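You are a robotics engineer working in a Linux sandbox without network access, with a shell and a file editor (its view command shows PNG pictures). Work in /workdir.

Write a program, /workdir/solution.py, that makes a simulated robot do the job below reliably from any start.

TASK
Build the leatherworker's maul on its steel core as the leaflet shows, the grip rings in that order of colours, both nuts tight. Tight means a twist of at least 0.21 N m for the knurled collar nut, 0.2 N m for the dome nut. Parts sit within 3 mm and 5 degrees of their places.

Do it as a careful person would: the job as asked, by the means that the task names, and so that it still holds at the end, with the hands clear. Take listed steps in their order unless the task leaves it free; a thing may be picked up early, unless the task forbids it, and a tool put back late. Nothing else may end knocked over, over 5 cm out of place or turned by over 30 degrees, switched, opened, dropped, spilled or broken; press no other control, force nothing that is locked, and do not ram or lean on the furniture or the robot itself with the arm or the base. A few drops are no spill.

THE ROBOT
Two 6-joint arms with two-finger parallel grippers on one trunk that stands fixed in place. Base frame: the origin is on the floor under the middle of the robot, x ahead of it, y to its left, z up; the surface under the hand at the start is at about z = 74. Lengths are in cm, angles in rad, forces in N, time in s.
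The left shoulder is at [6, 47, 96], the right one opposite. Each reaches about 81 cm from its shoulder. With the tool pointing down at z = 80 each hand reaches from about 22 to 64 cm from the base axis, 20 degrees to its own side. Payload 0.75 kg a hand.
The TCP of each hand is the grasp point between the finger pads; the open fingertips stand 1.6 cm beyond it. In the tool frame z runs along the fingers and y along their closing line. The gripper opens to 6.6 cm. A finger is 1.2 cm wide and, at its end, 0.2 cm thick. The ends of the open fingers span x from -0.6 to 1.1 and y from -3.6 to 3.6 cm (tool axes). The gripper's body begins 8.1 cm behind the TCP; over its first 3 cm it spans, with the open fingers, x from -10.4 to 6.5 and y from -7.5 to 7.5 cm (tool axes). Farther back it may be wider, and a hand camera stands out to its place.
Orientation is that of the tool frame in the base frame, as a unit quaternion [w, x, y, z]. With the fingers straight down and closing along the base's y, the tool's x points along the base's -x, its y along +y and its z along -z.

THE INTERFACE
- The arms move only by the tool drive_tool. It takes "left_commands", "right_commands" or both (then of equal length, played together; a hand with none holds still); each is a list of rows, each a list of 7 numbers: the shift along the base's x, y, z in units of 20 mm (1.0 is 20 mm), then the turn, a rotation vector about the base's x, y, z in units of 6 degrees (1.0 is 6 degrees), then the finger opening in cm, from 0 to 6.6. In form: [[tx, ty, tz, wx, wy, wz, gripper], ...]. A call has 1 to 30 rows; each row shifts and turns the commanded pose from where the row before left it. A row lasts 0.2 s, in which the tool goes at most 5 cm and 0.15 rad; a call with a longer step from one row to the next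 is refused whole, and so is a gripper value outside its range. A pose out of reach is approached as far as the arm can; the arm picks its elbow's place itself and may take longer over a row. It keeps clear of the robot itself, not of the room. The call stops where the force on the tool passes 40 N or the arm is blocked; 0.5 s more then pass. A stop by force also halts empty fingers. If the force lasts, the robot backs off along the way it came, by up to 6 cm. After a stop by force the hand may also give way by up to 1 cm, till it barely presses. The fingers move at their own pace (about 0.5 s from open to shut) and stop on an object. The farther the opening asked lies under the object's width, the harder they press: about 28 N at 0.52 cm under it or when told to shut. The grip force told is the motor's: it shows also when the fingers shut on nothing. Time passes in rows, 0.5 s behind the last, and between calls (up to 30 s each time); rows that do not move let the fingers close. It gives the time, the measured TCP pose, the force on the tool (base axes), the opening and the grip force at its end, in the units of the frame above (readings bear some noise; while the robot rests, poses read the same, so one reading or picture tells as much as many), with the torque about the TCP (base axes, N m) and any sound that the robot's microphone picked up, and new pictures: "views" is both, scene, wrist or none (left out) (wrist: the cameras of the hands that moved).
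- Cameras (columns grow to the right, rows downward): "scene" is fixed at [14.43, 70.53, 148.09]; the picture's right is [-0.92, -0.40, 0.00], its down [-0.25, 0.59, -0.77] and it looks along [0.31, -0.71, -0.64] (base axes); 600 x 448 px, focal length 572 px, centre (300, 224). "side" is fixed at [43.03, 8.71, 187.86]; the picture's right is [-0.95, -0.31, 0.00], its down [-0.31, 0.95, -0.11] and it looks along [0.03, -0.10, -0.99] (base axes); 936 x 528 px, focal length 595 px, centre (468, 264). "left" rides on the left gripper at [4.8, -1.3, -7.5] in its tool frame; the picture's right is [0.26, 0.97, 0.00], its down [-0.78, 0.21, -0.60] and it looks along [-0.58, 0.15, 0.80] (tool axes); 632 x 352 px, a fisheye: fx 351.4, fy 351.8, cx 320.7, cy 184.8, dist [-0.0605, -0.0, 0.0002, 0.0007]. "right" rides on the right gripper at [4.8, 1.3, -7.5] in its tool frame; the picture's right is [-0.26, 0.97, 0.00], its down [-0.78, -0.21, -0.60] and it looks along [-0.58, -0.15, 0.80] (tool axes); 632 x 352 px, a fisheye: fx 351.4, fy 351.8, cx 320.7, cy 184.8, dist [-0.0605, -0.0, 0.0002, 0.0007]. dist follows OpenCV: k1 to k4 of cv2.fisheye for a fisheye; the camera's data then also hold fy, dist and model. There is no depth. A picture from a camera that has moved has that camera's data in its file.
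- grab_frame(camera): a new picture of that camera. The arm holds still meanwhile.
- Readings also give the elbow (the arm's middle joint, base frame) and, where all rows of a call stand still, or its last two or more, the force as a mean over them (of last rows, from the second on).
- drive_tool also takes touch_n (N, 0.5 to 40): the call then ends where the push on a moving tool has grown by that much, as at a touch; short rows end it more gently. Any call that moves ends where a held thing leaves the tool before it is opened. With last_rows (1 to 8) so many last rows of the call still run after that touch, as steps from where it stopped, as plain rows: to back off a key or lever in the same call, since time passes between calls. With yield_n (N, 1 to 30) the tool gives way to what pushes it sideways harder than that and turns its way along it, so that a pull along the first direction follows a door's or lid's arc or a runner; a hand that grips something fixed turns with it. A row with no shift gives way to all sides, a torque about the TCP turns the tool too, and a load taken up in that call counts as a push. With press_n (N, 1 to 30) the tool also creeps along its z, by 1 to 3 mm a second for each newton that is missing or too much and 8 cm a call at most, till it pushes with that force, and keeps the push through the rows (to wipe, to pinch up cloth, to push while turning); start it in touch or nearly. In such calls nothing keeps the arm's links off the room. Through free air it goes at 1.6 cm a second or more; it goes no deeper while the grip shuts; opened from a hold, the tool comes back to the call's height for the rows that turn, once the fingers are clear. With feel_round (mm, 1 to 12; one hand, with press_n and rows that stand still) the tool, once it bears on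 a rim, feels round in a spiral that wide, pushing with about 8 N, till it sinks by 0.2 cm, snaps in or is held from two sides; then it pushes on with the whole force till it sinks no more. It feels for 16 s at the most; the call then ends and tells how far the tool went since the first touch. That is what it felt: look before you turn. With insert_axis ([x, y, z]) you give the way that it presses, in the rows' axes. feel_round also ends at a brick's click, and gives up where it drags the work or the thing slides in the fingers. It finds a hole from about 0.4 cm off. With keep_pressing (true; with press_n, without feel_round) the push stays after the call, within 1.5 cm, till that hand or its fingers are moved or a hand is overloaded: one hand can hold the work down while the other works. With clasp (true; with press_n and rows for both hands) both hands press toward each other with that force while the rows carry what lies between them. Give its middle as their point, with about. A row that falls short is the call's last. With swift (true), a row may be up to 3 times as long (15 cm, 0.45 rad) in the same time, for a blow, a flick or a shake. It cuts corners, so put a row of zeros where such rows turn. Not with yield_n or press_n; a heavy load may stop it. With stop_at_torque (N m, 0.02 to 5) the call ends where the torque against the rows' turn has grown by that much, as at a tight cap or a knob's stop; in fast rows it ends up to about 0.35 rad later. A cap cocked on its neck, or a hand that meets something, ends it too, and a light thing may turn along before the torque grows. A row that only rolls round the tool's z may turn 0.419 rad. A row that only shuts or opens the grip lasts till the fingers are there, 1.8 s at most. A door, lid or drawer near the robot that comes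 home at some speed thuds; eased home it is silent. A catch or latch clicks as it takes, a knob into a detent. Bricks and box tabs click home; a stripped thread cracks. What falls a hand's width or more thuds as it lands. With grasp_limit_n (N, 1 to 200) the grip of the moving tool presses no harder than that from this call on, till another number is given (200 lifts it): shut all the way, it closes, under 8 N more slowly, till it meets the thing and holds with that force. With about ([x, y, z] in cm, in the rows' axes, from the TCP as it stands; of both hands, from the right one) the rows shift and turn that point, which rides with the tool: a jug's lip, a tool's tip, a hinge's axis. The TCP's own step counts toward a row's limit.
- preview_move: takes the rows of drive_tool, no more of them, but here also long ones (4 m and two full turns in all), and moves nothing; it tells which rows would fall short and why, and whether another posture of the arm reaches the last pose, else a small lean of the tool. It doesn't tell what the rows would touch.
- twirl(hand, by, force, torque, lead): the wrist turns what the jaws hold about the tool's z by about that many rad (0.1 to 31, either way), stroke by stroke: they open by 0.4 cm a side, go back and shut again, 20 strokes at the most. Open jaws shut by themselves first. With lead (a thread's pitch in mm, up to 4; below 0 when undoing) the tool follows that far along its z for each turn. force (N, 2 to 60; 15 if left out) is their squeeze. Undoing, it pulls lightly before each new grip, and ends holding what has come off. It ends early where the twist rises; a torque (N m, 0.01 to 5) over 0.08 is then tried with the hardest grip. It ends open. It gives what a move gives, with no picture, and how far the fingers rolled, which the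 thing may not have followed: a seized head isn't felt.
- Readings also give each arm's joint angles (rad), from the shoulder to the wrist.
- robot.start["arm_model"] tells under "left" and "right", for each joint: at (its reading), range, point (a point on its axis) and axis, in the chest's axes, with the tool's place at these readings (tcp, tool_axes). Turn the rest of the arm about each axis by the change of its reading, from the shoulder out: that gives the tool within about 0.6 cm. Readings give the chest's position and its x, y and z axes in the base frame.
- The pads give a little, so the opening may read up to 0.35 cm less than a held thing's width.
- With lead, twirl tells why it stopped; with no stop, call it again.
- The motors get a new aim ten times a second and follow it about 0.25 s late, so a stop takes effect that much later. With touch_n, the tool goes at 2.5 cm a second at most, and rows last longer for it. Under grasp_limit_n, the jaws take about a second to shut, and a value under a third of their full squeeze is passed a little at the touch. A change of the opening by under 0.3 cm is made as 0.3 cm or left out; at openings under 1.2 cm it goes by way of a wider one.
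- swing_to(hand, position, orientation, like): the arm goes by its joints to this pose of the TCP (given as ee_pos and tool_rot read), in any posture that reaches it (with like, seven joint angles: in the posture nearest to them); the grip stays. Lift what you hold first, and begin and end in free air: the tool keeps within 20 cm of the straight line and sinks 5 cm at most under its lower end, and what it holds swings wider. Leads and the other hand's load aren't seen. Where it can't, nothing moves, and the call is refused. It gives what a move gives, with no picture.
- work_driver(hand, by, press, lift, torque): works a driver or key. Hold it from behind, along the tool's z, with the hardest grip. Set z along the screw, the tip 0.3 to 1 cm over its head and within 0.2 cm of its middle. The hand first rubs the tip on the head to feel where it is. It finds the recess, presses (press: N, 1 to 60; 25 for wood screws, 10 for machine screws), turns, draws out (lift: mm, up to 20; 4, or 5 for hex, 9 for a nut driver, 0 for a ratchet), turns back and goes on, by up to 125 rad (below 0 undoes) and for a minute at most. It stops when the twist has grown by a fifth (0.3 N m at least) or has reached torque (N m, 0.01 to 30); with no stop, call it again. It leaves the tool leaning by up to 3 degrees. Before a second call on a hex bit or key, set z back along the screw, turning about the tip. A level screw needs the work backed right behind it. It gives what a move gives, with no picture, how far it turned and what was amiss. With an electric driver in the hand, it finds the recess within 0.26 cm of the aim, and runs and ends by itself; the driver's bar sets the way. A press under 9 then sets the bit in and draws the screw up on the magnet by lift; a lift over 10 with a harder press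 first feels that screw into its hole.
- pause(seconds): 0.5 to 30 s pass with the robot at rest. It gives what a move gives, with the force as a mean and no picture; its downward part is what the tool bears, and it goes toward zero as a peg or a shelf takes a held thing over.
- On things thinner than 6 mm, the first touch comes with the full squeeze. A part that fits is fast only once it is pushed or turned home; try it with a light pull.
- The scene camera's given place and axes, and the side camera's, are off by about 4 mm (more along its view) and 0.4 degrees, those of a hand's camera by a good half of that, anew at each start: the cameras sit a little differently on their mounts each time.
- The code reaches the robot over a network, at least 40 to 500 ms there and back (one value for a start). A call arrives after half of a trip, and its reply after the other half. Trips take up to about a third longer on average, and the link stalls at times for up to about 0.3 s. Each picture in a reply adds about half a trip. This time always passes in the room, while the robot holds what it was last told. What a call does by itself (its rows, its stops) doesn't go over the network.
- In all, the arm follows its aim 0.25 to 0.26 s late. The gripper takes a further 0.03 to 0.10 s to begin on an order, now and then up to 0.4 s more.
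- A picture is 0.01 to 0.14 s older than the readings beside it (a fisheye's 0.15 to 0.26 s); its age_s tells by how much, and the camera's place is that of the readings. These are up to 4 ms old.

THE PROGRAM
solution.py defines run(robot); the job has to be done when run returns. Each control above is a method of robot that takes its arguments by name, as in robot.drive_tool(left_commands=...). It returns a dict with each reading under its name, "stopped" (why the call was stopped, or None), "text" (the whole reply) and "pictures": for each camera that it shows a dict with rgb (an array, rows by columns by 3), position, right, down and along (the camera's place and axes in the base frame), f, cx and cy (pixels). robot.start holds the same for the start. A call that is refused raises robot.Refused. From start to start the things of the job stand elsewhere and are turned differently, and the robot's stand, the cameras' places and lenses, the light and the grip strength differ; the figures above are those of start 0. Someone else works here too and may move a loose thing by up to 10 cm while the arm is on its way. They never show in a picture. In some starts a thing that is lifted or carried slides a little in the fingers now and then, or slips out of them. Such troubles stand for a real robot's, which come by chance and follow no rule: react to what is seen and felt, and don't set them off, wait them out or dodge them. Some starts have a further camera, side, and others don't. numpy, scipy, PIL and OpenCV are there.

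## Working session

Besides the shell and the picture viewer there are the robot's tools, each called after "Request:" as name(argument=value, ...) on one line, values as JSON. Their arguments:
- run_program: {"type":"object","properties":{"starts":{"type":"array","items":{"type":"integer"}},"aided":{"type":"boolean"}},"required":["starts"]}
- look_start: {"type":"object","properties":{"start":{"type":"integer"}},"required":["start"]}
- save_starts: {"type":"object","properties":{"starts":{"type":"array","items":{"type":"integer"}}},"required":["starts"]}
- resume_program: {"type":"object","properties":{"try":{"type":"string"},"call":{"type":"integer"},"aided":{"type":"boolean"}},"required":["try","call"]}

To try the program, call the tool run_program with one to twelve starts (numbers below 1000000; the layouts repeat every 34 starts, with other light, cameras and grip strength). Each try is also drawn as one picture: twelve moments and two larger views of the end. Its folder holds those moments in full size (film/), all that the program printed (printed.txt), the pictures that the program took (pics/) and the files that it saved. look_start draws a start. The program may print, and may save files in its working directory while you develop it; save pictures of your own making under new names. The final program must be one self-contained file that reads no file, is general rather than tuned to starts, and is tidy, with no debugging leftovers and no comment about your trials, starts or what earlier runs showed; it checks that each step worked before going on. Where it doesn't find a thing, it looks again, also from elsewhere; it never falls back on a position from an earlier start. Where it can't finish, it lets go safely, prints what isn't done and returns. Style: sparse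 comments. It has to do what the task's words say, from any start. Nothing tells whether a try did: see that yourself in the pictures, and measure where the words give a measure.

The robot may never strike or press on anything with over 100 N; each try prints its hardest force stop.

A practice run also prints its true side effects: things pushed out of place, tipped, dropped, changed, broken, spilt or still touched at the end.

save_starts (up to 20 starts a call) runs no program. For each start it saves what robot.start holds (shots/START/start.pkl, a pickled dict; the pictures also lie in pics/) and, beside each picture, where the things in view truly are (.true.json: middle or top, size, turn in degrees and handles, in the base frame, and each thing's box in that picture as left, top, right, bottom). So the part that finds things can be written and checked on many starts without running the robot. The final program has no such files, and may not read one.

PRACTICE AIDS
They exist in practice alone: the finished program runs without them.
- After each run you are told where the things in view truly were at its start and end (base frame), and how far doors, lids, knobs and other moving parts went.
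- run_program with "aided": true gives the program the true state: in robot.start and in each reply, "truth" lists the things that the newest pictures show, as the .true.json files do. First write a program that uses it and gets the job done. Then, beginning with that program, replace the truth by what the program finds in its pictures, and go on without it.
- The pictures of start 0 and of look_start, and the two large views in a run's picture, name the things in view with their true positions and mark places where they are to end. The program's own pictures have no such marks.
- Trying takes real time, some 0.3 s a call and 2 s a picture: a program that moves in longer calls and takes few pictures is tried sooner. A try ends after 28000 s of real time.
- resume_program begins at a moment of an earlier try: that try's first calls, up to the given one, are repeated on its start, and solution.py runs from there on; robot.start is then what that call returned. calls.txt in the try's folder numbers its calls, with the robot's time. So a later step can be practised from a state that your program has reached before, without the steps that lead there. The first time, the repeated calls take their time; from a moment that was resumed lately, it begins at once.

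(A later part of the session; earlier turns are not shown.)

```bash
cd /workdir; cat src/job.py
```

```text
SURVEY = [((24, 40, 100), 0, -5), ((40, 42, 101), -25, -15), ((52, 40, 101), -75, 0), ((38, 22, 102), 5, -12),
          ((33, 7, 101), -10, 0), ((24, 18, 98), -50, 10), ((30, 14, 92), 35, 5), ((31, 33, 90), -35, 20)]
RINGS = [c + " ring" for c in "black brown beige red beige red beige brown black".split()]


class Job:
    def __init__(self, robot):
        self.robot, self.world = robot, World()
        self.arms = [Arm(robot, "left"), Arm(robot, "right")]
        self.stands = {name: Stand() for name in ("scene", "side") if name in robot.start["pictures"]}
        self.planner = self.builder = None
        self.todo = [KINDS[name] for name in ["head", "plate", "collar nut", *RINGS, "pommel", "dome nut"]]
        self.seat, self.bias = 1.0, np.zeros(2)

    def picture(self, name, mount):
        return View(self.robot.grab_frame(camera=name)["pictures"][name], mount)

    def look(self, arm):
        return self.picture(arm.name, arm)

    def go(self, arm, q, **options):
        """Take the hand to these joint positions by a free way."""
        path = [q]
        if self.planner:
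            path = Room(self.world).route(arm, q, max(arm.width, arm.grip), arm.held and arm.held.solid())
        stopped = arm.follow(path, **options)
        if stopped:
            raise Mishap(f"the {arm.name} arm was stopped: {stopped}")

    def line(self, arm, p, R, pace=0.5, **options):
        """Move the tool straight to a pose. Gives why it stopped, or None."""
        p0, R0 = arm.pose()
        turn, path, q = rotvec(R @ R0.T), [], arm.q
        for t in np.linspace(0, 1, int(max(np.linalg.norm(p - p0) / 1.2, np.linalg.norm(turn) / 0.06)) + 2)[1:]:
            q = arm.solve(p0 + t * (p - p0), rot(t * turn) @ R0, q)
            if q is None:
                raise Mishap(f"a place is out of the {arm.name} arm's reach")
            path.append(q)
        return arm.follow(path, pace, **options)

    def shift(self, arm, d, **options):
        p, R = arm.pose()
        return self.line(arm, p + d, R, **options)

    def park(self, arm):
        home = arm.solve(np.array([22, 52 * arm.side, 104.0]), tool(0, 0))
        if abs(arm.q - home).max() > 0.1:
            self.go(arm, home)

    def clear_for(self, arm):
        self.park(self.arms[arm is self.arms[0]])

    def survey(self):
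        for arm in self.arms:
            self.park(arm)
        views = [self.picture(name, stand) for name, stand in self.stands.items()]
        for arm in self.arms:
            self.clear_for(arm)
            for (x, y, z), yaw, tilt in SURVEY:
                R = tool(np.radians(yaw * arm.side), np.radians(tilt))
                self.go(arm, arm.solve(np.array([x, y * arm.side, z], float), R), still=2)
                views.append(self.look(arm))
            if not self.planner and not arm.find_pads(views[-len(SURVEY):]):
                raise Trouble(f"the {arm.name} hand's fingertips aren't found in its pictures")
        return views

    def get_bearings(self):
        """Find board, core, leaflet and parts, and with them the errors of the arms and cameras."""
        world = self.world
        for arm in self.arms:
            p, R = arm.pose()
            self.go(arm, arm.solve(np.r_[p[:2], max(p[2], 104)], R))
            self.park(arm)
        world.views = self.survey()
        world.calibrate(self.arms)
        world.find_core()
        world.find_leaflet()
        self.planner = Planner(world, self.arms)
        arm = self.builder = self.planner.builder
        self.clear_for(arm)
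        for yaw, tilt in ((0.7, 45), (0.2, 30), (-0.2, 50), (-0.7, 35)):
            p, R = self.planner.on_core(Grip(KINDS["plate"], np.radians(tilt)), CORE_TOP + 1, yaw)
            q = arm.solve(p - 5 * unit(R[:, 2] * [1, 1, 0]), R)
            if strain(q) < 2:
                self.go(arm, q, still=2)
                view = self.look(arm)
                world.views.append(view)
                for span in (0.4, 0.15):
                    good = world.sight_core(view, span)
                    world.sight_board(view, 25 * span)
                    world.adjust(rounds=2)
                log("tipview", good, world.core.points(CORE_TOP * UP), view.wobble.x * 100)
                show(view, "tip")
        keep("survey", self)
        world.take_stock(world.views, self.todo)
        log("core", world.core.x[:3], np.degrees(world.core.x[3:]), world.leaflet, [a.pad_shift for a in self.arms])
        world.views = []

    def search(self):
        """Look over the whole table anew, and from closer by if the next part isn't seen."""
        world, kind = self.world, self.todo[0]
        views = self.survey()
        world.take_stock(views, self.todo)
        for x in (34, 50, 66):
            if not any(part.kind is kind for part in world.parts):
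                for y in (-50, -30, -10, 10, 30):
                    arm, P = self.arms[y < 0], np.array([x, y, BOARD])
                    stances = self.planner.stances(arm, P, (24, 32))
                    if stances:
                        self.clear_for(arm)
                        self.go(arm, min(stances, key=first)[1], still=2)
                        views.append(self.look(arm))
                world.take_stock(views, self.todo)

    def locate(self, arm, part, near):
        """A close look at a part; more of them, from other sides, unless it plainly stands as thought."""
        kind, views = part.kind, []
        stances = self.planner.stances(arm, part.centre, np.array([15, 19, 24, 30, 36]) + kind.half)
        if not stances:
            raise Trouble(f"the {kind.name} can't be looked at")
        arm.grip = OPEN
        for count in (1, 2, 3):
            def cost(stance):
                sight = unit(stance[2] - part.centre)
                apart = min([np.linalg.norm(sight - unit(v.cam.c - part.centre)) for v in views], default=1)
                return stance[0] + 0.4 * abs(stance[1] - near).max() - 4 * min(apart, 0.55)
            self.go(arm, min(stances, key=cost)[1], still=2)
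            views.append(self.look(arm))
            if count == 1 and part.axis[2] > 0.995 and (kind.name != "dome nut" or part.sure):
                fit = self.world.refind(part, views[0])
                log("locate", kind.name, arm.name, fit.centre - part.centre, fit.score, fit.seen)
                show(views[0], "pick", fit)
                if fit.score > 0.42:
                    break
            elif count > 1:
                fits = self.world.identify(part.centre, views, [kind]) + [fit_part(views, kind, part.centre, part.axis)]
                fit = max(fits, key=lambda f: f.score)
                log("identify", kind.name, arm.name, fit.centre, fit.axis, fit.scores, [(f.axis.round(1), round(f.score, 2)) for f in fits])
                for v in views:
                    show(v, "ident", fit)
                if fit.score > 0.5 or fit.score < 0.2:
                    break
        if fit.score < 0.3:
            self.world.parts.remove(part)
            raise Mishap(f"the {kind.name} isn't where it was")
        part.centre, part.axis, part.sure = fit.centre, fit.axis, True

    def pick(self, arm, part, grip, frame):
        kind = part.kind
        p, R = grip.on(part.centre, frame)
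        arm.grip = grip.width
        self.go(arm, arm.solve(p + 3.5 * UP, R, arm.q))
        self.world.parts.remove(part)
        stopped = self.line(arm, p + 0.4 * UP, R, touch_n=TOUCH)
        if not stopped:
            ok = arm.settle(p, R, (0.12, 0.12, 0.1), 0.03, 4, touch_n=TOUCH)
        log(" at", stopped, arm.pose()[0] - p, arm.force, np.degrees(grip.tilt), arm.q)
        if np.linalg.norm(arm.pose()[0] - p) > 0.4:
            self.world.parts.append(part)
            raise Mishap(f"the fingers don't get round the {kind.name}")
        arm.set_grip(0)
        log(" width", arm.width, arm.pose()[0] - p, arm.reply[arm.name + "_finger_force"])
        if abs(arm.width + 0.1 - 2 * kind.radius) > 0.35:
            self.world.parts.append(part)
            raise Mishap(f"the {kind.name} isn't between the fingers")
        arm.held = grip
        self.line(arm, p + 3.5 * UP, R, still=2)
        self.inspect(arm, self.look(arm))

    def inspect(self, arm, view):
        """Measure how the part sits in the fingers."""
        held, (p, R) = arm.held, arm.pose()
        if arm.width < held.kind.radius:
            raise Mishap(f"the {held.kind.name} has slipped out")
        centre, fits = p + R @ held.centre, []
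        for reach, turn in ((9, 0), (36, 0), (36, 0.25), (36, -0.25), (45, 0.5), (45, -0.5)):
            axis = R @ ry(turn) @ held.axis
            start = slide(view, held.kind, centre, axis, reach)
            fits.append(fit_part([view], held.kind, start, axis, 3 * np.eye(3), 0.1, anchor=centre))
            if fits[-1].score > 0.9 * held.score:
                break
        fit = max(fits, key=lambda f: f.score)
        centre, axis = (fit.centre - p) @ R, fit.axis @ R
        show(view, "held", fit)
        log(" held", (centre - held.centre) @ held.R.T, np.degrees(np.cross(held.axis, axis)), fit.score, fit.seen, arm.width, len(fits))
        if fit.score < 0.2:
            raise Mishap(f"the {held.kind.name} isn't seen in the fingers")
        held.centre, held.axis, held.score = centre, axis, fit.score
        return fit

    def set_down(self, arm, strict=True):
        put = strict and self.planner.puts(arm, arm.held, self.seat) or self.planner.puts(arm, arm.held, self.seat, strict=False)
        if not put:
            raise Trouble(f"there is no place to set the {arm.held.kind.name} down")
        part, frame = put
        p, R = arm.held.on(part.centre, frame)
        self.go(arm, arm.solve(p + 3.5 * UP, R, arm.q), still=2)
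        self.inspect(arm, self.look(arm))
        p, R = arm.held.on(part.centre + 0.08 * UP, frame)
        stopped = self.line(arm, p + 0.3 * UP, R, touch_n=TOUCH)
        if not stopped:
            arm.settle(p, R, (0.5, 0.5, 0.08), 0.05, 3, touch_n=TOUCH)
        log(" put", part.centre, stopped, arm.pose()[0] - p, arm.force)
        if arm.pose()[0][2] > p[2] + 0.5:
            raise Mishap(f"something lies under the {part.kind.name}")
        self.release(arm)
        self.shift(arm, 3.5 * UP)
        self.world.parts.append(part)

    def release(self, arm):
        held, arm.held = arm.held, None
        arm.set_grip(held.width)

    def fetch(self, kind):
        """Get a part into the builder's hand; one that it can't take as it lies is first set down for it."""
        seen_by = None
        for _ in range(8):
            choices = [(*self.planner.step(part, self.seat), part) for part in self.world.parts if part.kind is kind]
            if not choices:
                raise Mishap(f"no {kind.name} is found")
            cost, arm, grip, frame, direct, part = min(choices, key=first)
            if arm is None:
                raise Trouble(f"no hand can get at the {kind.name}")
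            log("fetch", kind.name, part.centre, part.axis, arm.name, direct, cost, arm.reply["clock"])
            self.clear_for(arm)
            if seen_by != (arm, part):
                self.locate(arm, part, arm.solve(*grip.on(part.centre, frame)))
                seen_by = arm, part
                continue
            self.pick(arm, part, grip, frame)
            if direct:
                return
            self.set_down(arm)
        raise Mishap(f"the {kind.name} doesn't come to lie well")

    def sight_tip(self, views):
        """The core has some play in its socket: find anew how it leans."""
        core = self.world.core
        core.guess, core.spread = core.x.copy(), np.array([0.02, 0.02, 1e-3, 0.004, 0.004, 1e-4])
        before = core.points(CORE_TOP * UP)
        for span in (0.35, 0.12):
            good = [self.world.sight_core(view, span, max(self.seat + 0.2, CORE_TOP - 7)) for view in views]
            self.world.adjust(views, 2)
        log(" tip", np.array(good), core.points(CORE_TOP * UP), (core.points(CORE_TOP * UP) - before) @ rz(self.planner.bearing))
        for v in views:
            show(v, "tip")

    def sink(self, pose_at, start, end):
        """Lower the held part by the shoulder alone, which keeps it over the tip. Gives how high its foot is then."""
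        arm = self.builder
        for _ in range(9):
            foot = start + arm.pose()[0][2] - pose_at(start)[0][2]
            log("  sink", (arm.pose()[0] - pose_at(CORE_TOP)[0]) @ rz(self.planner.bearing), arm.force @ rz(self.planner.bearing))
            if foot < end or arm.force[2] > BEARING:
                break
            arm.nudge(np.array([0, 0.25 / -jacobian(arm.q)[2, 1], 0, 0, 0, 0]), touch_n=TOUCH)
        return foot

    def engage(self, yaw):
        """Bring the held part's bore over the core's tip."""
        arm, held, planner = self.builder, self.builder.held, self.planner
        sides = [arm.solve(*planner.on_core(held, CORE_TOP + 2.2, yaw + turn)) for turn in (-0.7, 0.7, 0)]
        self.go(arm, min(sides, key=lambda q: 9 if q is None else strain(q) + 2 * (q is sides[2]) + 0.2 * abs(q - arm.q).max()), still=2)
        views = [self.look(arm)]
        self.inspect(arm, views[0])
        for offset in ((0, 0), (0.14, 0), (-0.14, 0), (0, 0.12), (0, -0.12), (0.28, 0), (-0.28, 0), (0, 0)):
            self.line(arm, *planner.on_core(held, CORE_TOP + 1.1, yaw), pace=0.8, still=2)
            views[1:] = [self.look(arm)]
            self.inspect(arm, views[1])
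            self.sight_tip(views)
            miss = rz(planner.bearing + yaw) @ [*(self.bias + offset), 0]

            def pose_at(foot):
                p, R = planner.on_core(held, foot, yaw)
                return p + miss, R
            ok = arm.settle(*pose_at(CORE_TOP + 0.5), (0.04, 0.04, 0.22), 0.015)
            log(" over", ok, offset, np.degrees(yaw), arm.q)
            self.sink(pose_at, CORE_TOP + 0.5, CORE_TOP - 0.7)
            view = self.look(arm)
            fit = self.inspect(arm, view)
            at = (fit.centre - held.kind.half * fit.axis - self.world.core.points(CORE_TOP * UP)) @ rz(planner.bearing + yaw)
            log(" in", at, arm.force)
            if at[2] < -0.4 or held.kind.name == "dome nut" and np.linalg.norm(at[:2]) < 0.3:
                return
            self.shift(arm, 1.2 * UP)
        raise Mishap(f"the {held.kind.name} doesn't go onto the core")

    def lower(self, yaw, end):
        """Slide the held part down the core."""
        arm, held, foot = self.builder, self.builder.held, CORE_TOP - 0.7
        for foot in np.linspace(foot, end + 0.5, int((foot - end) / 5) + 2)[1:]:
            p, R = self.planner.on_core(held, foot, yaw)
            stopped = self.line(arm, p, R, touch_n=25)
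            log(" down", foot, stopped, arm.pose()[0] - p, arm.force)
            if stopped:
                break
        self.inspect(arm, self.look(arm))
        p, R = self.planner.on_core(held, end + 0.15, yaw)
        arm.settle(p, R, (0.15, 0.15, 0.12), 0.04, 3, touch_n=TOUCH)
        log(" down", arm.pose()[0] - p, arm.force)

    def back_off(self):
        arm = self.builder
        self.shift(arm, UP - 4.5 * unit(arm.pose()[1][:, 2] * [1, 1, 0]), still=2)

    def foot_of(self, kind, foot, view):
        """How high up the core a part is seen that is thought to stand so high, and how well."""
        core = self.world.core
        centre, axis = core.points((foot + kind.half) * UP), rot(core.x[3:])[:, 2]
        fit = fit_part([view], kind, centre, axis, np.diag([8, 8, 0.3]), 0.002, (9, 7, 5, 3, 2, 1.5))
        show(view, "seat", fit)
        log(" foot", kind.name, foot, fit.centre - centre, fit.score, fit.seen)
        return foot + (fit.centre - centre) @ axis, fit.score

    def mount(self, kind):
        arm = self.builder
        self.fetch(kind)
        end = {"collar nut": SHANK_TOP - 0.1, "dome nut": CORE_TOP - 0.1}.get(kind.name, self.seat)
        cost, yaw = self.planner.heading(arm.held, Room(self.world), end)
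        if yaw is None:
            raise Mishap(f"the {kind.name} can't be put on as it is held")
        self.engage(yaw)
        if kind.name == "dome nut":
            self.start_nut(yaw)
        else:
            self.lower(yaw, end)
        self.release(arm)
        self.back_off()
        foot, score = self.foot_of(kind, end, self.look(arm))
        if score < 0.2 or abs(foot - end) > 0.4:
            raise Mishap(f"the {kind.name} isn't seen in its place")
        if kind.pitch:
            self.tighten(kind, foot)

    def start_nut(self, yaw):
        arm, held = self.builder, self.builder.held
        foot = CORE_TOP + arm.pose()[0][2] - self.planner.on_core(held, CORE_TOP, yaw)[0][2]
        path = self.planner.arc(held, foot, yaw - np.radians(np.arange(0, 76, 7.5)), arm.q, held.kind.pitch)
        path = path[1:next((k for k, q in enumerate(path) if strain(q) > 1), None)]
        for part in np.array_split(path, 2):
            stopped = arm.follow(part, free=False)
            log(" start", len(path), stopped, arm.pose()[0] - arm.forward(part[-1])[0], arm.force, arm.torque)

    def tighten(self, kind, foot):
        arm, planner = self.builder, self.planner
        grip, yaws = planner.sweep(kind, foot, self.seat)
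        log("sweep", np.degrees(grip.tilt), np.degrees(yaws[[0, -1]]))
        p, R = planner.on_core(grip, foot, yaws[0])
        arm.grip = grip.width
        self.go(arm, arm.solve(p - 4 * R[:, 2], R, arm.q))
        self.line(arm, p, R, still=2)
        advance, hard = kind.pitch * (yaws[0] - yaws[-1]) / (2 * np.pi), 0
        for k in range(int(1.4 / advance)):
            seen, score = self.foot_of(kind, foot, self.look(arm))
            foot += 0.5 * (seen - foot) * (score > 0.25)
            p, R = planner.on_core(grip, foot, yaws[0])
            ok = arm.settle(p, R, (0.1, 0.1, 0.12), 0.04, 3)
            near = foot < self.seat + 0.25
            arm.set_grip(0, grasp_limit_n=LIMIT(hard))
            log(k, "foot", foot, ok, "w", arm.width, arm.reply[arm.name + "_finger_force"], arm.force, arm.torque, arm.reply["clock"])
            path = planner.arc(grip, foot, yaws, arm.q, kind.pitch)[1:]
            twists = []
            for part in np.array_split(path, 5 if near else 1):
                stopped = arm.follow(part, 1.6, free=False)
                log("    ", stopped, arm.pose()[0] - arm.forward(part[-1])[0], np.degrees(rotvec(arm.pose()[1] @ arm.forward(part[-1])[1].T)), arm.force, arm.torque, arm.width, sounds(arm))
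                twists.append(arm.torque[2])
                if stopped or arm.torque[2] > MOST:
                    break
            hard += max(twists) > 0.3
            arm.set_grip(grip.width, grasp_limit_n=200)
            if hard >= HARD or arm.torque[2] > MOST or max(twists) > MOST:
                break
            foot = max(foot - advance, self.seat - 0.1)
            arm.follow(planner.arc(grip, foot, yaws[::-1], arm.q)[1:], 2, still=2)
        self.back_off()
        self.foot_of(kind, self.seat, self.look(arm))

    def recover(self):
        """Free the hands after a mishap."""
        for arm in self.arms:
            p, R = arm.pose()
            at_core = np.linalg.norm((p - self.world.core.x[:3])[:2]) < 4
            if arm.held and arm.width > arm.held.kind.radius and not (at_core and p[2] < BOARD + CORE_TOP):
                self.shift(arm, 2 * UP)
                self.set_down(arm, strict=False)
            elif at_core or p[2] < BOARD + 6:
                arm.held = None
                arm.set_grip(max(arm.grip, arm.width + 1.2))
                self.back_off() if at_core else self.shift(arm, 4 * UP)
            arm.held, arm.grip = None, OPEN

    def build(self):
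        while self.todo:
            kind = self.todo[0]
            for attempt in range(4):
                try:
                    if attempt:
                        self.recover()
                        self.search()
                    self.mount(kind)
                    break
                except Mishap as mishap:
                    log("MISHAP", traceback.format_exc(limit=-2))
                    reason = mishap
            else:
                raise reason
            core = self.world.core
            self.world.stack.append(Fit(kind, core.points((self.seat + kind.half) * UP), rot(core.x[3:])[:, 2]))
            self.seat += 2 * kind.half
            self.todo.pop(0)
        for arm in self.arms:
            self.park(arm)
```

```bash
cd /workdir; cat tmp/mk.sh; echo ----; cat tmp/hook.py; echo ----; cat tmp/exp7.py; echo ----; cat tmp/rebuild.py; echo ----; cat tmp/exp8.py; echo; echo ----; cat tmp/fake.py; ls runs | head -80; df -h /workdir | tail -1; nproc; free -m
```

```text
#!/bin/bash
cd /workdir; cat src/kin.py src/vis.py src/arm.py src/world.py src/plan.py src/job.py tmp/hook.py "$@" > solution.py; python3 -m py_compile solution.py && wc -l solution.py
----


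import pickle, traceback
np.set_printoptions(precision=2, suppress=True, linewidth=200)
LOGF = []
def log(*a):
    if not LOGF: LOGF.extend([open('log.txt', 'w'), 0])
    print(*[round(float(x), 2) if isinstance(x, (float, np.floating)) else np.array(x) if isinstance(x, list) and x and isinstance(x[0], float) else x for x in a], file=LOGF[0], flush=True)
def show(view, tag, *fits):
    log_n = LOGF[1] = LOGF[1] + 1
    im = cv2.resize(view.rgb[:, :, ::-1], None, fx=2, fy=2, interpolation=cv2.INTER_CUBIC)
    def dots(uv, col):
        for u in uv:
            if abs(u).max() < 3000: cv2.circle(im, tuple(((u + .5) * 32 - 8).astype(int).tolist()), 16, col, -1, cv2.LINE_AA, 4)
    for f in fits: dots(view.cam.project(outline(view.cam, f.kind, f.centre, f.axis)[0]), (0, 255, 0))
    for m, (l, uv, n, s) in view.sightings.items(): dots(view.cam.project(m.points(l)), (0, 0, 255))
    cv2.imwrite('d%03d_%s.jpg' % (log_n, tag), im, [1, 85])
    log('   [%d]' % log_n)
import os, re, time
def sounds(arm): return [l for l in arm.reply['text'].split('\n') if re.search('sound|heard|microph', l.lower())]
def keep(tag, job):
    pickle.dump({'start': job.robot.start, 'shots': [(getattr(v.mount, 'name', 'scene' if v.size[0] == 600 else 'side'), v.q, dict(v.told.pic, rgb=v.rgb)) for v in job.world.views]}, open(tag + '.pkl', 'wb'))
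def _picture(self, name, mount):
    r = self.robot.grab_frame(camera=name); v = View(r['pictures'][name], mount)
    T = r.get('truth')
    if T and self.planner and name in ('left', 'right'):
        T = T.get('things', T) if isinstance(T, dict) else T
        p = mount.pose()[0]
        try:
            T = [t for t in T if 'centre' in t and 'board' not in t['name']]
            log('      T', p, [(t['name'].split()[-1], t['centre'], t.get('tilt'), t.get('yaw')) for t in sorted(T, key=lambda t: np.linalg.norm(p - t['centre']))[:2]])
        except Exception as e: log('      T?', str(T)[:300])
    return v
Job.picture = _picture
----

START = int(re.findall(r'start(\d+)', os.getcwd())[-1]) if 'start' in os.getcwd() else -1
MOST, HARD = 0.62, 1
LIMIT = lambda hard: 200
if START in (11,): MOST, HARD, LIMIT = 9, 6, lambda hard: (10, 10, 14, 18, 200, 200, 200)[hard]
if START in (5,): MOST, HARD = 9, 2
def photos(job):
    left, right = job.arms
    job.park(right); job.park(left)
    P = np.array([36, 2, 104.])
    for k, R in enumerate([tool(0.9, 0), tool(0.9 - np.pi / 2, 0), tool(0.9 + np.pi / 2, 0), tool(0.9, 1.2), tool(0.9, 1.2) @ rz(np.pi / 2), tool(0.9, 1.2) @ rz(-np.pi / 2)]):
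        q = right.solve(P + 9 * R[:, 2], R)
        if q is None: continue
        right.follow([q], still=2)
        for j, (yaw, tilt) in enumerate(((0.9 - np.pi / 2, 1.0), (-1.2, 0.9))):
            L = tool(yaw, tilt); cam = P - L @ unit([-0.7, 0.15, 0.7]) * 27
            ql = left.solve(cam - L @ [4.8, -1.3, -7.5], L)
            if ql is None: continue
            left.follow([ql], still=2)
            v = job.look(left)
            pickle.dump((v.rgb, v.cam.pic, v.cam.R, v.cam.c, right.pose(), right.width), open('hand%d%d.pkl' % (k, j), 'wb'))
def run(robot):
    job = Job(robot)
    log(os.getcwd(), START, os.getpid(), time.ctime())
    try:
        job.get_bearings()
        if START == 21: return photos(job)
        if START in (11, 5): job.todo = job.todo[:3]
        job.build()
    except Exception:
        log(traceback.format_exc())
    log('END', job.arms[1].reply['clock'], time.ctime(), time.process_time())
----

def rebuild(robot, run, pads, done):
    d = pickle.load(open(f'/workdir/runs/{run}/survey.pkl', 'rb'))
    now = robot.start
    class F: start = d['start']
    job = Job(F); job.robot = robot
    arms = {a.name: a for a in job.arms}; W = job.world
    for n, q, pic in d['shots']:
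        if q is not None: arms[n].q = q
        W.views.append(View(pic, arms.get(n) or job.stands[n]))
    for a, s in zip(job.arms, pads): a.pad_shift = np.array(s); a.robot = robot
    W.calibrate(job.arms); W.find_core(); W.find_leaflet()
    W.views = []
    for a in job.arms:
        a.read(now); a.aim = a.read_pose; a.q_aim = a.q.copy(); a.grip = float(np.clip(a.width, 0, 6.6))
    job.planner = Planner(W, job.arms); job.builder = job.planner.builder
    for _ in range(done):
        kind = job.todo.pop(0)
        W.stack.append(Fit(kind, W.core.points((job.seat + kind.half) * UP), UP)); job.seat += 2 * kind.half
    log('core', W.core.points(CORE_TOP * UP))
    return job
----

def yaw_true(job, full=False):
    r = job.robot.grab_frame(camera='right'); T = r['truth']; T = T.get('things', T) if isinstance(T, dict) else T
    d = {t['name'].split()[-2][:4]: t.get('yaw') for t in T if re.search('dome|core|pommel', t['name'])}
    return (d['dome'] - d['maul'] - 259 + 180) % 360 - 180, (d['bras'] - d['maul'] - 230 + 180) % 360 - 180
def run(robot):
    try:
        log(time.ctime())
        job = rebuild(robot, '009_start12', [[0.22, -0.23, 0], [0, 0.1, -0.11]], 13)
        arm, planner, kind, foot = job.builder, job.planner, KINDS['dome nut'], 20.55
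        grip = Grip(kind, np.radians(80), 0.45); arm.grip = grip.width
        def at(yaw): return planner.on_core(grip, foot, np.radians(yaw))
        def stroke(a, b, step, limit):
            p, R = arm.pose(); now = np.degrees(wrap(np.arctan2(R[1, 2], R[0, 2]) - planner.bearing))
            arm.follow(planner.arc(grip, foot, np.radians(np.linspace(now, a, 7)), arm.q), 1.5, still=1)
            arm.settle(*at(a), (0.1, 0.1, 0.12), 0.04, 2)
            arm.set_grip(0, grasp_limit_n=limit); t0 = arm.reply['clock']; f = arm.reply['right_finger_force']
            arm.follow(planner.arc(grip, foot, np.radians(np.linspace(a, b, int(abs(b - a) / step) + 1)), arm.q)[1:], 1.5, free=False, still=0)
            tq, dt = arm.torque[2], arm.reply['clock'] - t0
            arm.set_grip(grip.width, grasp_limit_n=200)
            y = yaw_true(job); log('  ', a, b, step, 'grip', f, 'dt', dt, 'torque', tq, 'nut,pommel', y, sounds(arm)); return y[0]
        p, R = at(72)
        job.line(arm, p - 4.5 * R[:, 2], R); job.line(arm, p + 0.3 * UP, R, still=2)
        y = yaw_true(job); log(y)
        def loosen():
            for _ in range(9):
                y = stroke(22, 72, 1.7, 200)
                if y > 33: return y
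        log('loosen'); y = loosen()
        for limit in (6, 11, 17, 200):
            log('limit', limit)
            for _ in range(4):
                y0, y = y, stroke(72, 22, 7, limit)
                if y0 - y < 4: break
        log('loosen'); y = loosen()
        log('weak creep')
        for _ in range(3): y = stroke(72, 22, 7, 12)
        for _ in range(7): y = stroke(72, 22, 0.85, 12)
        log('full')
        for _ in range(2): y = stroke(72, 22, 7, 200)
        for _ in range(3): y = stroke(72, 22, 0.85, 200)
    except Exception:
        log(traceback.format_exc())
    log(time.ctime())

----
exec(open('/workdir/tmp/t9.py').read().split("if __name__")[0])
import traceback
V=os.environ.get('V')
def log(*a):
    if V or a[0]=='MISHAP': print(*a)
def show(*a): pass
def truth(*a): pass
def keep(*a): pass
def sounds(a): return []
MOST,HARD,LIMIT=.62,1,lambda h:200
class Bot:
    def __init__(s,start):
        s.start=start;s.r=dict(start);s.r['stopped']=None;s.calls=0;s.pics=0;s.r['text']='';s.turn=0
        s.A={n:Arm(s,n) for n in('left','right')}
        s.pose={n:fk(a.shoulder,a.q) for n,a in s.A.items()};s.q={n:a.q for n,a in s.A.items()}
        for n in s.A: s.put(n)
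    def put(s,n):
        p,R=s.pose[n];x,y,z,w=Rotation.from_matrix(R).as_quat()
        s.r[n+'_ee_pos']=p;s.r[n+'_tool_rot']=[w,x,y,z];s.r[n+'_joint angles']=np.insert(s.q[n]*s.A[n].signs,2,0)
    def drive_tool(s,left_commands=None,right_commands=None,**o):
        n='left' if left_commands else 'right';rows=np.array(left_commands or right_commands);assert len(rows)<=30
        s.calls+=1;s.r=dict(s.r);s.r['clock']+=.9
        for r in rows:
            p,R=s.pose[n];assert np.linalg.norm(r[:3])*2<=5 and np.linalg.norm(rad(r[3:6]*6))<=.15
            s.pose[n]=p+2*r[:3],rot(rad(r[3:6]*6))@R;q=ik(s.A[n].shoulder,*s.pose[n],s.q[n])
            if q is not None: s.q[n]=q
            s.r['clock']+=max(.2,np.linalg.norm(r[:3])*2/2.5*('touch_n' in o))
        s.r[n+'_width']=rows[-1,6] if rows[-1,6] else 2*s.job.todo[0].radius-.1
        s.put(n);return s.r
def lead(self,q,heading): return q
Arm.lead=lead;Arm.learn=lambda s,m:None
class Vw:
    def __init__(s,arm):
        p,R=arm.pose();s.cam=Fake(0);s.cam.c=p+R@[4.8,0,-7.5]
def fit_part(views,kind,c,a,*x,**k): return Fit(kind,c,a,[.6],[1])
def slide(v,k,c,a,r): return c
World.refind=lambda s,part,v:Fit(part.kind,part.centre,part.axis,[.6],[1])
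World.identify=lambda s,*a:[]
World.sight_core=lambda *a:0
World.adjust=lambda *a:0
World.take_stock=lambda *a:0
def picture(s,name,mount):
    s.robot.pics+=1
    return Vw(mount) if name in('left','right') else None
Job.picture=picture
_foot=Job.foot_of
def foot_of(s,kind,foot,view):
    s.robot.r['right_wrist_torque']=[0,0,.7 if kind.pitch and foot<s.seat+.02 else .15]
    return foot,.5
Job.foot_of=foot_of
if __name__=='__main__':
 for s in map(int,sys.argv[1:]):
    W,_=world(s);rb=Bot(pickle.load(open(f'shots/{s}/start.pkl','rb')));job=rb.job=Job(rb);job.world=W;t=time.time()
    for a in job.arms:
        p,R=a.pose();job.go(a,a.solve(np.r_[p[:2],104],R));job.park(a)
    job.planner=Planner(W,job.arms);job.builder=job.planner.builder
    try: job.build()
    except Trouble as e: print(s,'TROUBLE',e,traceback.format_exc(limit=-3) if V else '')
    print(s,'left',len(job.todo),'calls',rb.calls,'pics',rb.pics,'clock %.0f cpu %.0f'%(rb.r['clock'],time.time()-t),flush=True)
003_start5
004_start5
004_start7
005_start5
006_start0
006_start16
006_start22
006_start26
006_start4
006_start9
007_start11
007_start7
008_start11
009_start0
009_start11
009_start12
009_start16
009_start2
009_start21
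009_start3
009_start31
009_start4
009_start5
010_start12
011_start12
012_start12
013_start12
014_start12
/dev/vda        252G  2.5G   79G   4% /
2
               total        used        free      shared  buff/cache   available
Mem:            3984         277        3799          13          63        3707
Swap:              0           0           0
```

```bash
cd /workdir; grep -v "^      T\|^   \[" runs/009_start12/log.txt | cut -c1-220 | awk 'NR>30' | head -150
```

```text
  stock False pommel [57.26 32.66 74.45] [ 0. -0.  1.] 0.14
  stock False plate [57.64 -4.49 75.6 ] [-0. -0.  1.] 0.1
  stock False plate [ 75.11 -16.5   74.4 ] [ 0. -0.  1.] 0.1
  stock False plate [37.24 48.05 76.29] [-0.01 -1.   -0.03] 0.1
  stock False beige ring [50.88 49.41 74.55] [-0. -0.  1.] 0.1
  stock False beige ring [25.99 49.06 75.7 ] [ 1.    0.03 -0.05] 0.1
core [ 50.88 -13.38  75.2 ] [-0.01  0.15 -0.  ] 70.1 [array([ 0.22, -0.23, -0.  ]), array([-0.  ,  0.1 , -0.11])]
fetch head [55.71 -1.47 78.5 ] [-0. -0.  1.] right True 2.22 82.5
locate head right [-0.03  0.07  0.  ] 0.5 [1.]
fetch head [55.68 -1.4  78.5 ] [ 0. -0.  1.] right True 2.22 95.8
 at None [ 0.01 -0.01 -0.04] [-3.  -3.3  2.4] 65.0 [ 0.87  0.93  1.37  1.19 -0.53 -0.85]
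 width 5.53 [ 0.    0.05 -0.02] 25.1
 held [-0.15 -0.05 -0.01] [-0.02 -0.9   0.04] 0.55 [0.57] 5.53 1
 held [0.   0.02 0.1 ] [-0.09  0.94  0.18] 0.65 [0.59] 5.53 1
 held [ 0.06 -0.07  0.03] [-0.25  0.77  0.53] 0.52 [0.59] 5.53 6
 tip [0 0] [ 50.93 -13.38  96.8 ] [0. 0. 0.]
 over True (0, 0) -50.0 [ 0.95  0.42  1.49 -1.21  1.1   1.73]
  sink [-0.02 -0.02  0.6 ] [ 0.86 -0.52 -0.6 ]
  sink [-0.07 -0.02  0.41] [-0.12  0.84  0.1 ]
  sink [-0.09 -0.01  0.14] [ 0.74 -0.68  0.9 ]
  sink [-0.06 -0.01 -0.3 ] [-1.82 -0.76 -0.8 ]
  sink [-0.06 -0.02 -0.58] [-1.98 -0.64 -1.7 ]
  sink [ 0.01  0.01 -0.89] [-2. -0. -2.]
 held [-0.03 -0.01 -0.01] [ 0.09 -0.54 -0.19] 0.59 [0.57] 5.53 1
 in [-0.03 -0.16 -0.89] [-1.6 -1.2 -2. ]
 down 16.05 None [-0.12 -0.05 -0.26] [ 0.7 -0.7  0.4]
 down 11.2 None [-0.17 -0.01 -0.16] [1.2 0.8 1.2]
 down 6.35 None [-0.04 -0.03  0.02] [-3.1 -4.5  0.7]
 down 1.5 None [-0.09  0.02 -0.01] [-2.9 -3.8  0.3]
 held [-0.02  0.05 -0.07] [ 0.32 -0.19 -0.69] 0.56 [0.59] 5.53 1
 down [-0.05 -0.01 -0.11] [ 2.3  4.  -4.8]
 foot head 1.0 [-0.22  0.08 -0.14] 0.62 [0.7]
fetch plate [43.72 -0.74 75.6 ] [ 0. -0.  1.] right True 2.17 143.9
locate plate right [ 0.08 -0.    0.  ] 0.26 [1.]
identify plate right [43.62 -0.7  75.73] [-0.  0.  1.] [0.29 0.65] [(array([-0., -0.,  1.]), np.float64(0.33)), (array([-0.9, -0.4, -0. ]), np.float64(0.09)), (array([-0.7, -0.7,  0. ]), np.float64(0.09)), (array([1., 0.
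identify plate right [43.63 -0.7  75.72] [-0. -0.  1.] [0.29 0.65 0.53] [(array([ 0., -0.,  1.]), np.float64(0.31)), (array([-0.9, -0.4,  0. ]), np.float64(0.1)), (array([-0.7, -0.7,  0.1]), np.float64(0.11)), (array([1.
fetch plate [43.63 -0.7  75.72] [-0. -0.  1.] right True 2.18 153.8
 at None [-0.09 -0.07 -0.02] [-0.5 -1.2  1.3] 45.0 [ 1.11  0.98  1.16 -0.9   0.98  1.82]
 width 4.48 [-0.21 -0.17 -0.02] 24.6
 held [ 0.13 -0.06  0.04] [-0.54  0.23  0.54] 0.66 [0.9] 4.48 1
 held [0.   0.04 0.05] [ 0.07 -0.05 -0.07] 0.49 [0.92] 4.48 6
 held [ 0.06 -0.03 -0.  ] [-0.13 -0.26  0.13] 0.54 [0.86] 4.48 1
 tip [0.27 1.  ] [ 50.92 -13.4   96.8 ] [-0.03 -0.01  0.  ]
 over True (0, 0) 40.0 [ 0.42  0.38  1.46  0.81  0.91 -1.3 ]
  sink [ 0.02 -0.04  0.47] [ 0.9 -0.3  0.4]
  sink [-0.04 -0.01 -0.1 ] [-3.38  1.16  0.1 ]
  sink [-0.03  0.01 -0.17] [-0.38 -0.84  1.2 ]
  sink [-0.02  0.02 -0.56] [-1.06 -0.08  0.8 ]
  sink [-0.05  0.03 -0.77] [-0.2 -0.6  0.5]
 held [ 0.   -0.01 -0.04] [ 0.06  0.26 -0.07] 0.5 [0.82] 4.48 1
 in [-0.08  0.09 -0.83] [ 0.2 -0.6  0.5]
 down 16.63 None [ 0.01 -0.    0.14] [ 0.3  0.5 -0.4]
 down 12.37 None [-0.08  0.04  0.05] [1.3 0.3 0. ]
 down 8.1 None [ 0.02 -0.08  0.11] [ 0.8  1.2 -0.1]
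 held [-0.02  0.02 -0.01] [ 0.14 -0.26 -0.13] 0.51 [0.9] 4.48 1
 down [-0.06 -0.11 -0.07] [0.8 0.7 3.1]
 foot plate 7.6 [-0.02 -0.05  0.05] 0.43 [1.]
fetch collar nut [44.52 -8.86 75.9 ] [ 0. -0.  1.] right True 2.28 200.2
locate collar nut right [-0.04  0.09  0.  ] 0.68 [1.]
fetch collar nut [44.48 -8.77 75.9 ] [-0. -0.  1.] right True 2.29 204.5
 at None [-0.06  0.04  0.1 ] [-3.4 -3.3  2.4] 50.0 [ 0.87  0.67  1.93  0.8  -0.4  -0.49]
 width 3.11 [-0.    0.11  0.13] 25.6
 held [ 0.02 -0.07 -0.08] [ 0.12  2.79 -0.14] 0.46 [0.86] 3.11 1
 held [-0.15 -0.    0.08] [-0.15 -2.61  0.18] 0.58 [0.77] 3.11 1
 held [-0.09  0.03  0.06] [ 0.24  0.72 -0.29] 0.53 [0.75] 3.11 1
 tip [0. 1.] [ 50.96 -13.42  96.8 ] [ 0.03 -0.04 -0.  ]
 over True (0, 0) -40.0 [ 0.85  0.37  1.53 -0.9   0.85  1.41]
  sink [-0.   -0.01  0.43] [ 4.56  1.08 -1.3 ]
  sink [-0.09 -0.11  0.36] [-0.02 -0.36 -0.1 ]
  sink [-0.15 -0.12  0.17] [1.36 1.48 1.9 ]
  sink [-0.2  -0.07 -0.41] [-2.8 -0.9 -1.1]
  sink [-0.17 -0.06 -0.6 ] [-1.56 -0.58  0.2 ]
  sink [-0.21 -0.08 -1.  ] [-4.64 -1.02 -1.4 ]
 held [ 0.04 -0.01 -0.06] [-0.  -0.4  0. ] 0.5 [0.75] 3.11 1
 in [-0.1  -0.27 -1.06] [-3.1 -3.6 -1.4]
 down 17.23 None [-0.08 -0.06  0.06] [0.9 0.8 0.8]
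 down 13.57 None [-0.08  0.01 -0.01] [0.8 1.3 1.6]
 down 9.9 None [-0.11 -0.08  0.03] [-0.1  0.5  1.3]
 held [-0.01  0.02 -0.02] [-0.09  0.02  0.11] 0.5 [0.77] 3.11 1
 down [-0.11  0.09 -0.04] [-0.7  1.6  1.7]
 foot collar nut 9.4 [-0.05  0.14  0.13] 0.43 [1.]
sweep 75.0 [ 75. -75.]
 foot collar nut 9.53 [-0.11 -0.12 -0.19] 0.32 [1.]
0 foot 9.43 False w 3.13 24.7 [1.8 1.7 0.6] [0.09 0.15 0.06] 264.1
     None [0.02 0.07 0.25] [-0.19 -0.03  0.25] [-1.8 -5.9  3.1] [-0.02  0.02  0.13] 3.11 []
 foot collar nut 9.36 [-0.06  0.05  0.01] 0.38 [0.89]
1 foot 9.36 True w 3.11 24.9 [-5.  -2.7  1.8] [-0.02 -0.06 -0.02] 277.3
     None [0.01 0.04 0.08] [ 0.01 -0.01  0.42] [-2.7 -4.8  1.6] [ 0.   -0.07  0.16] 3.11 []
 foot collar nut 9.29 [-0.06 -0.13  0.01] 0.36 [0.93]
2 foot 9.3 True w 3.1 25.0 [-4.7 -1.7  2.6] [-0.08 -0.03 -0.06] 292.2
     None [-0.04 -0.03 -0.  ] [ 0.2  -0.06 -0.04] [-2.2 -5.8  1.1] [ 0.05 -0.01  0.15] 3.1 []
 foot collar nut 9.22 [-0.07 -0.04 -0.03] 0.31 [0.95]
3 foot 9.21 True w 3.1 24.3 [ 0.9  0.9 -0.4] [-0.01 -0.01 -0.11] 309.1
     None [-0.04  0.01  0.08] [-0.02  0.02  0.06] [-3.3 -4.6  1.2] [0.07 0.05 0.17] 3.1 []
 foot collar nut 9.13 [-0.07 -0.1  -0.01] 0.25 [1.]
4 foot 9.13 True w 3.1 25.1 [-1.1 -1.9  5.2] [-0.02 -0.03  0.04] 323.1
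     None [ 0.   -0.02 -0.03] [0.13 0.14 0.29] [-3.3 -4.9  0.4] [ 0.02 -0.04  0.12] 3.1 []
 foot collar nut 9.06 [-0.09  0.04  0.02] 0.33 [0.91]
5 foot 9.07 True w 3.11 25.0 [-0.3 -1.5  4. ] [ 0.06 -0.1   0.02] 337.5
     None [-0.02 -0.    0.01] [ 0.27  0.18 -0.06] [-0.7 -4.5 -0.3] [ 0.13 -0.08  0.19] 3.11 []
 foot collar nut 8.99 [-0.1  -0.13  0.01] 0.33 [0.95]
6 foot 9.0 True w 3.11 25.1 [-7.1 -2.3  2.6] [-0.03 -0.05 -0.02] 351.9
     None [0.03 0.01 0.08] [-0.15  0.15  0.05] [-3.8 -6.   0.9] [-0.02 -0.04  0.16] 3.11 []
 foot collar nut 8.93 [-0.09 -0.12 -0.01] 0.35 [0.95]
7 foot 8.92 True w 3.11 25.3 [-3.3 -1.9  3.6] [-0.05 -0.08  0.  ] 366.3
     None [ 0.03  0.06 -0.06] [-0.07  0.11  0.18] [-2.6 -4.2 -0.6] [ 0.11 -0.08  0.19] 3.11 []
 foot collar nut 8.85 [-0.08 -0.18 -0.06] 0.34 [1.]
8 foot 8.82 True w 3.1 25.1 [-3.5 -1.8  3.5] [ 0.03 -0.08 -0.04] 381.1
     None [ 0.03 -0.04  0.02] [0.2  0.13 0.21] [-2.7 -5.   0.2] [ 0.13 -0.12  0.23] 3.1 []
 foot collar nut 8.75 [-0.1  -0.13  0.05] 0.38 [0.95]
9 foot 8.78 True w 3.1 24.9 [-4.2 -0.8  2.6] [ 0.   -0.16 -0.13] 397.2
     None [ 0.01  0.03 -0.03] [-0.02  0.02  0.07] [-2.1 -4.9 -0.6] [ 0.15 -0.07  0.17] 3.1 []
 foot collar nut 8.7 [-0.07 -0.19 -0.08] 0.35 [1.]
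10 foot 8.66 True w 3.1 24.9 [-1.9 -1.1  3.8] [-0.01 -0.09 -0.09] 411.6
     None [0.   0.03 0.04] [-0.   -0.15 -0.02] [-2.  -4.7  0.5] [ 0.04 -0.08  0.18] 3.1 []
 foot collar nut 8.59 [-0.08 -0.18 -0.03] 0.38 [0.98]
11 foot 8.57 True w 3.11 24.7 [ 0.3 -1.9  3.2] [-0.09 -0.04  0.05] 426.4
     None [-0.09  0.05 -0.1 ] [0.06 0.02 0.61] [ 3.3  1.5 -4.5] [0.13 0.02 0.14] 3.11 []
     None [-0.07  0.1  -0.11] [-0.19 -0.07  0.3 ] [ 3.8  1.4 -5.3] [ 0.   -0.06  0.07] 3.11 []
     None [-0.01  0.1  -0.09] [-0.09  0.24  0.34] [-2.3 -0.6  1.1] [0.02 0.06 0.1 ] 3.11 []
     None [-0.03  0.05 -0.06] [ 0.02 -0.12  0.05] [-0.8 -2.4  0.1] [0.12 0.01 0.12] 3.11 []
     None [-0.01 -0.01 -0.08] [ 0.13 -0.1   0.24] [-1.3 -3.5 -0.6] [ 0.13 -0.13  0.17] 3.1 []
 foot collar nut 8.5 [-0.08 -0.15 -0.04] 0.33 [0.98]
12 foot 8.48 True w 3.11 24.7 [ 0.6 -1.2  1.7] [-0.01 -0.15 -0.03] 444.4
     None [-0.06  0.12 -0.01] [0.06 0.11 0.48] [ 3.6  1.4 -3.6] [0.06 0.02 0.15] 3.11 []
     None [-0.08  0.06  0.03] [-0.08  0.07  0.24] [ 5.3  2.8 -4.9] [ 0.12 -0.08  0.08] 3.11 []
     None [-0.11  0.04  0.05] [-0.24 -0.12  0.47] [-0.9 -1.4  1. ] [0.02 0.06 0.08] 3.11 []
     None [-0.03  0.03  0.04] [-0.14 -0.11  0.07] [-2.2 -3.3  0.7] [0.07 0.08 0.12] 3.11 []
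     None [ 0.04 -0.01  0.06] [-0.11  0.06  0.01] [-1.9 -5.1  0.2] [ 0.07 -0.05  0.16] 3.11 []
 foot collar nut 8.41 [-0.05 -0.15  0.03] 0.32 [0.98]
13 foot 8.42 True w 3.11 25.2 [-8.5 -4.   2.8] [-0.05 -0.03 -0.1 ] 461.6
     None [-0.1   0.02  0.06] [-0.26 -0.49  0.62] [ 5.1  1.2 -3.8] [-0.03 -0.08  0.16] 3.11 []
     None [-0.1   0.07  0.08] [-0.45 -0.31  0.16] [ 4.4  3.2 -4.5] [ 0.06 -0.17  0.08] 3.11 []
     None [-0.09  0.04  0.11] [-0.37  0.24  0.12] [-1.2 -1.5  0.9] [0.   0.07 0.09] 3.11 []
     None [-0.03  0.09  0.09] [-0.12 -0.1   0.24] [-0.6 -2.9  0.6] [0.06 0.08 0.15] 3.11 []
     None [0.04 0.05 0.07] [-0.11 -0.03  0.19] [-3.1 -4.8  2.4] [-0.02 -0.01  0.2 ] 3.11 []
 foot collar nut 8.35 [-0.06 -0.17 -0.02] 0.35 [0.98]
14 foot 8.34 True w 3.1 24.8 [-5.6 -3.1  3.1] [-0.09 -0.02  0.01] 478.9
     None [-0.11 -0.01  0.08] [ 0.   -0.31  0.28] [ 4.5  1.1 -4. ] [ 0.11 -0.1   0.13] 3.1 []
     None [-0.06  0.09  0.09] [-0.13 -0.32  0.37] [ 1.9 -0.3 -3.8] [-0.02 -0.13  0.16] 3.1 []
     None [-0.08  0.12  0.1 ] [-0.6  -0.29  0.59] [-1.6 -1.9  1.4] [-0.07  0.11  0.28] 3.1 []
     None [-0.02  0.15  0.11] [-0.26 -0.09  0.42] [-2.9 -2.5  2.2] [0.09 0.05 0.22] 3.11 []
     None [-0.03  0.19  0.17] [-0.49 -0.    0.48] [-2.6 -4.   1.5] [0.1  0.01 0.35] 3.11 []
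 foot collar nut 8.4 [ 0.04 -0.05  0.1 ] 0.48 [1.]
fetch black ring [ 35.11 -33.83  74.55] [0. 0. 1.] right True 1.01 490.7
locate black ring right [ 0.01  0.11 -0.  ] 0.6 [1.]
fetch black ring [ 35.12 -33.72  74.55] [0. 0. 1.] right True 1.01 502.7
 at None [-0.05 -0.02 -0.05] [-2.1 -0.6  1.2] 35.0 [ 0.35  0.35  2.64 -0.17 -0.46  0.04]
 width 2.84 [ 0.04 -0.01 -0.04] 25.3
 held [ 0.07 -0.06  0.07] [-0.05 -0.92  0.04] 0.74 [0.79] 2.84 1
```

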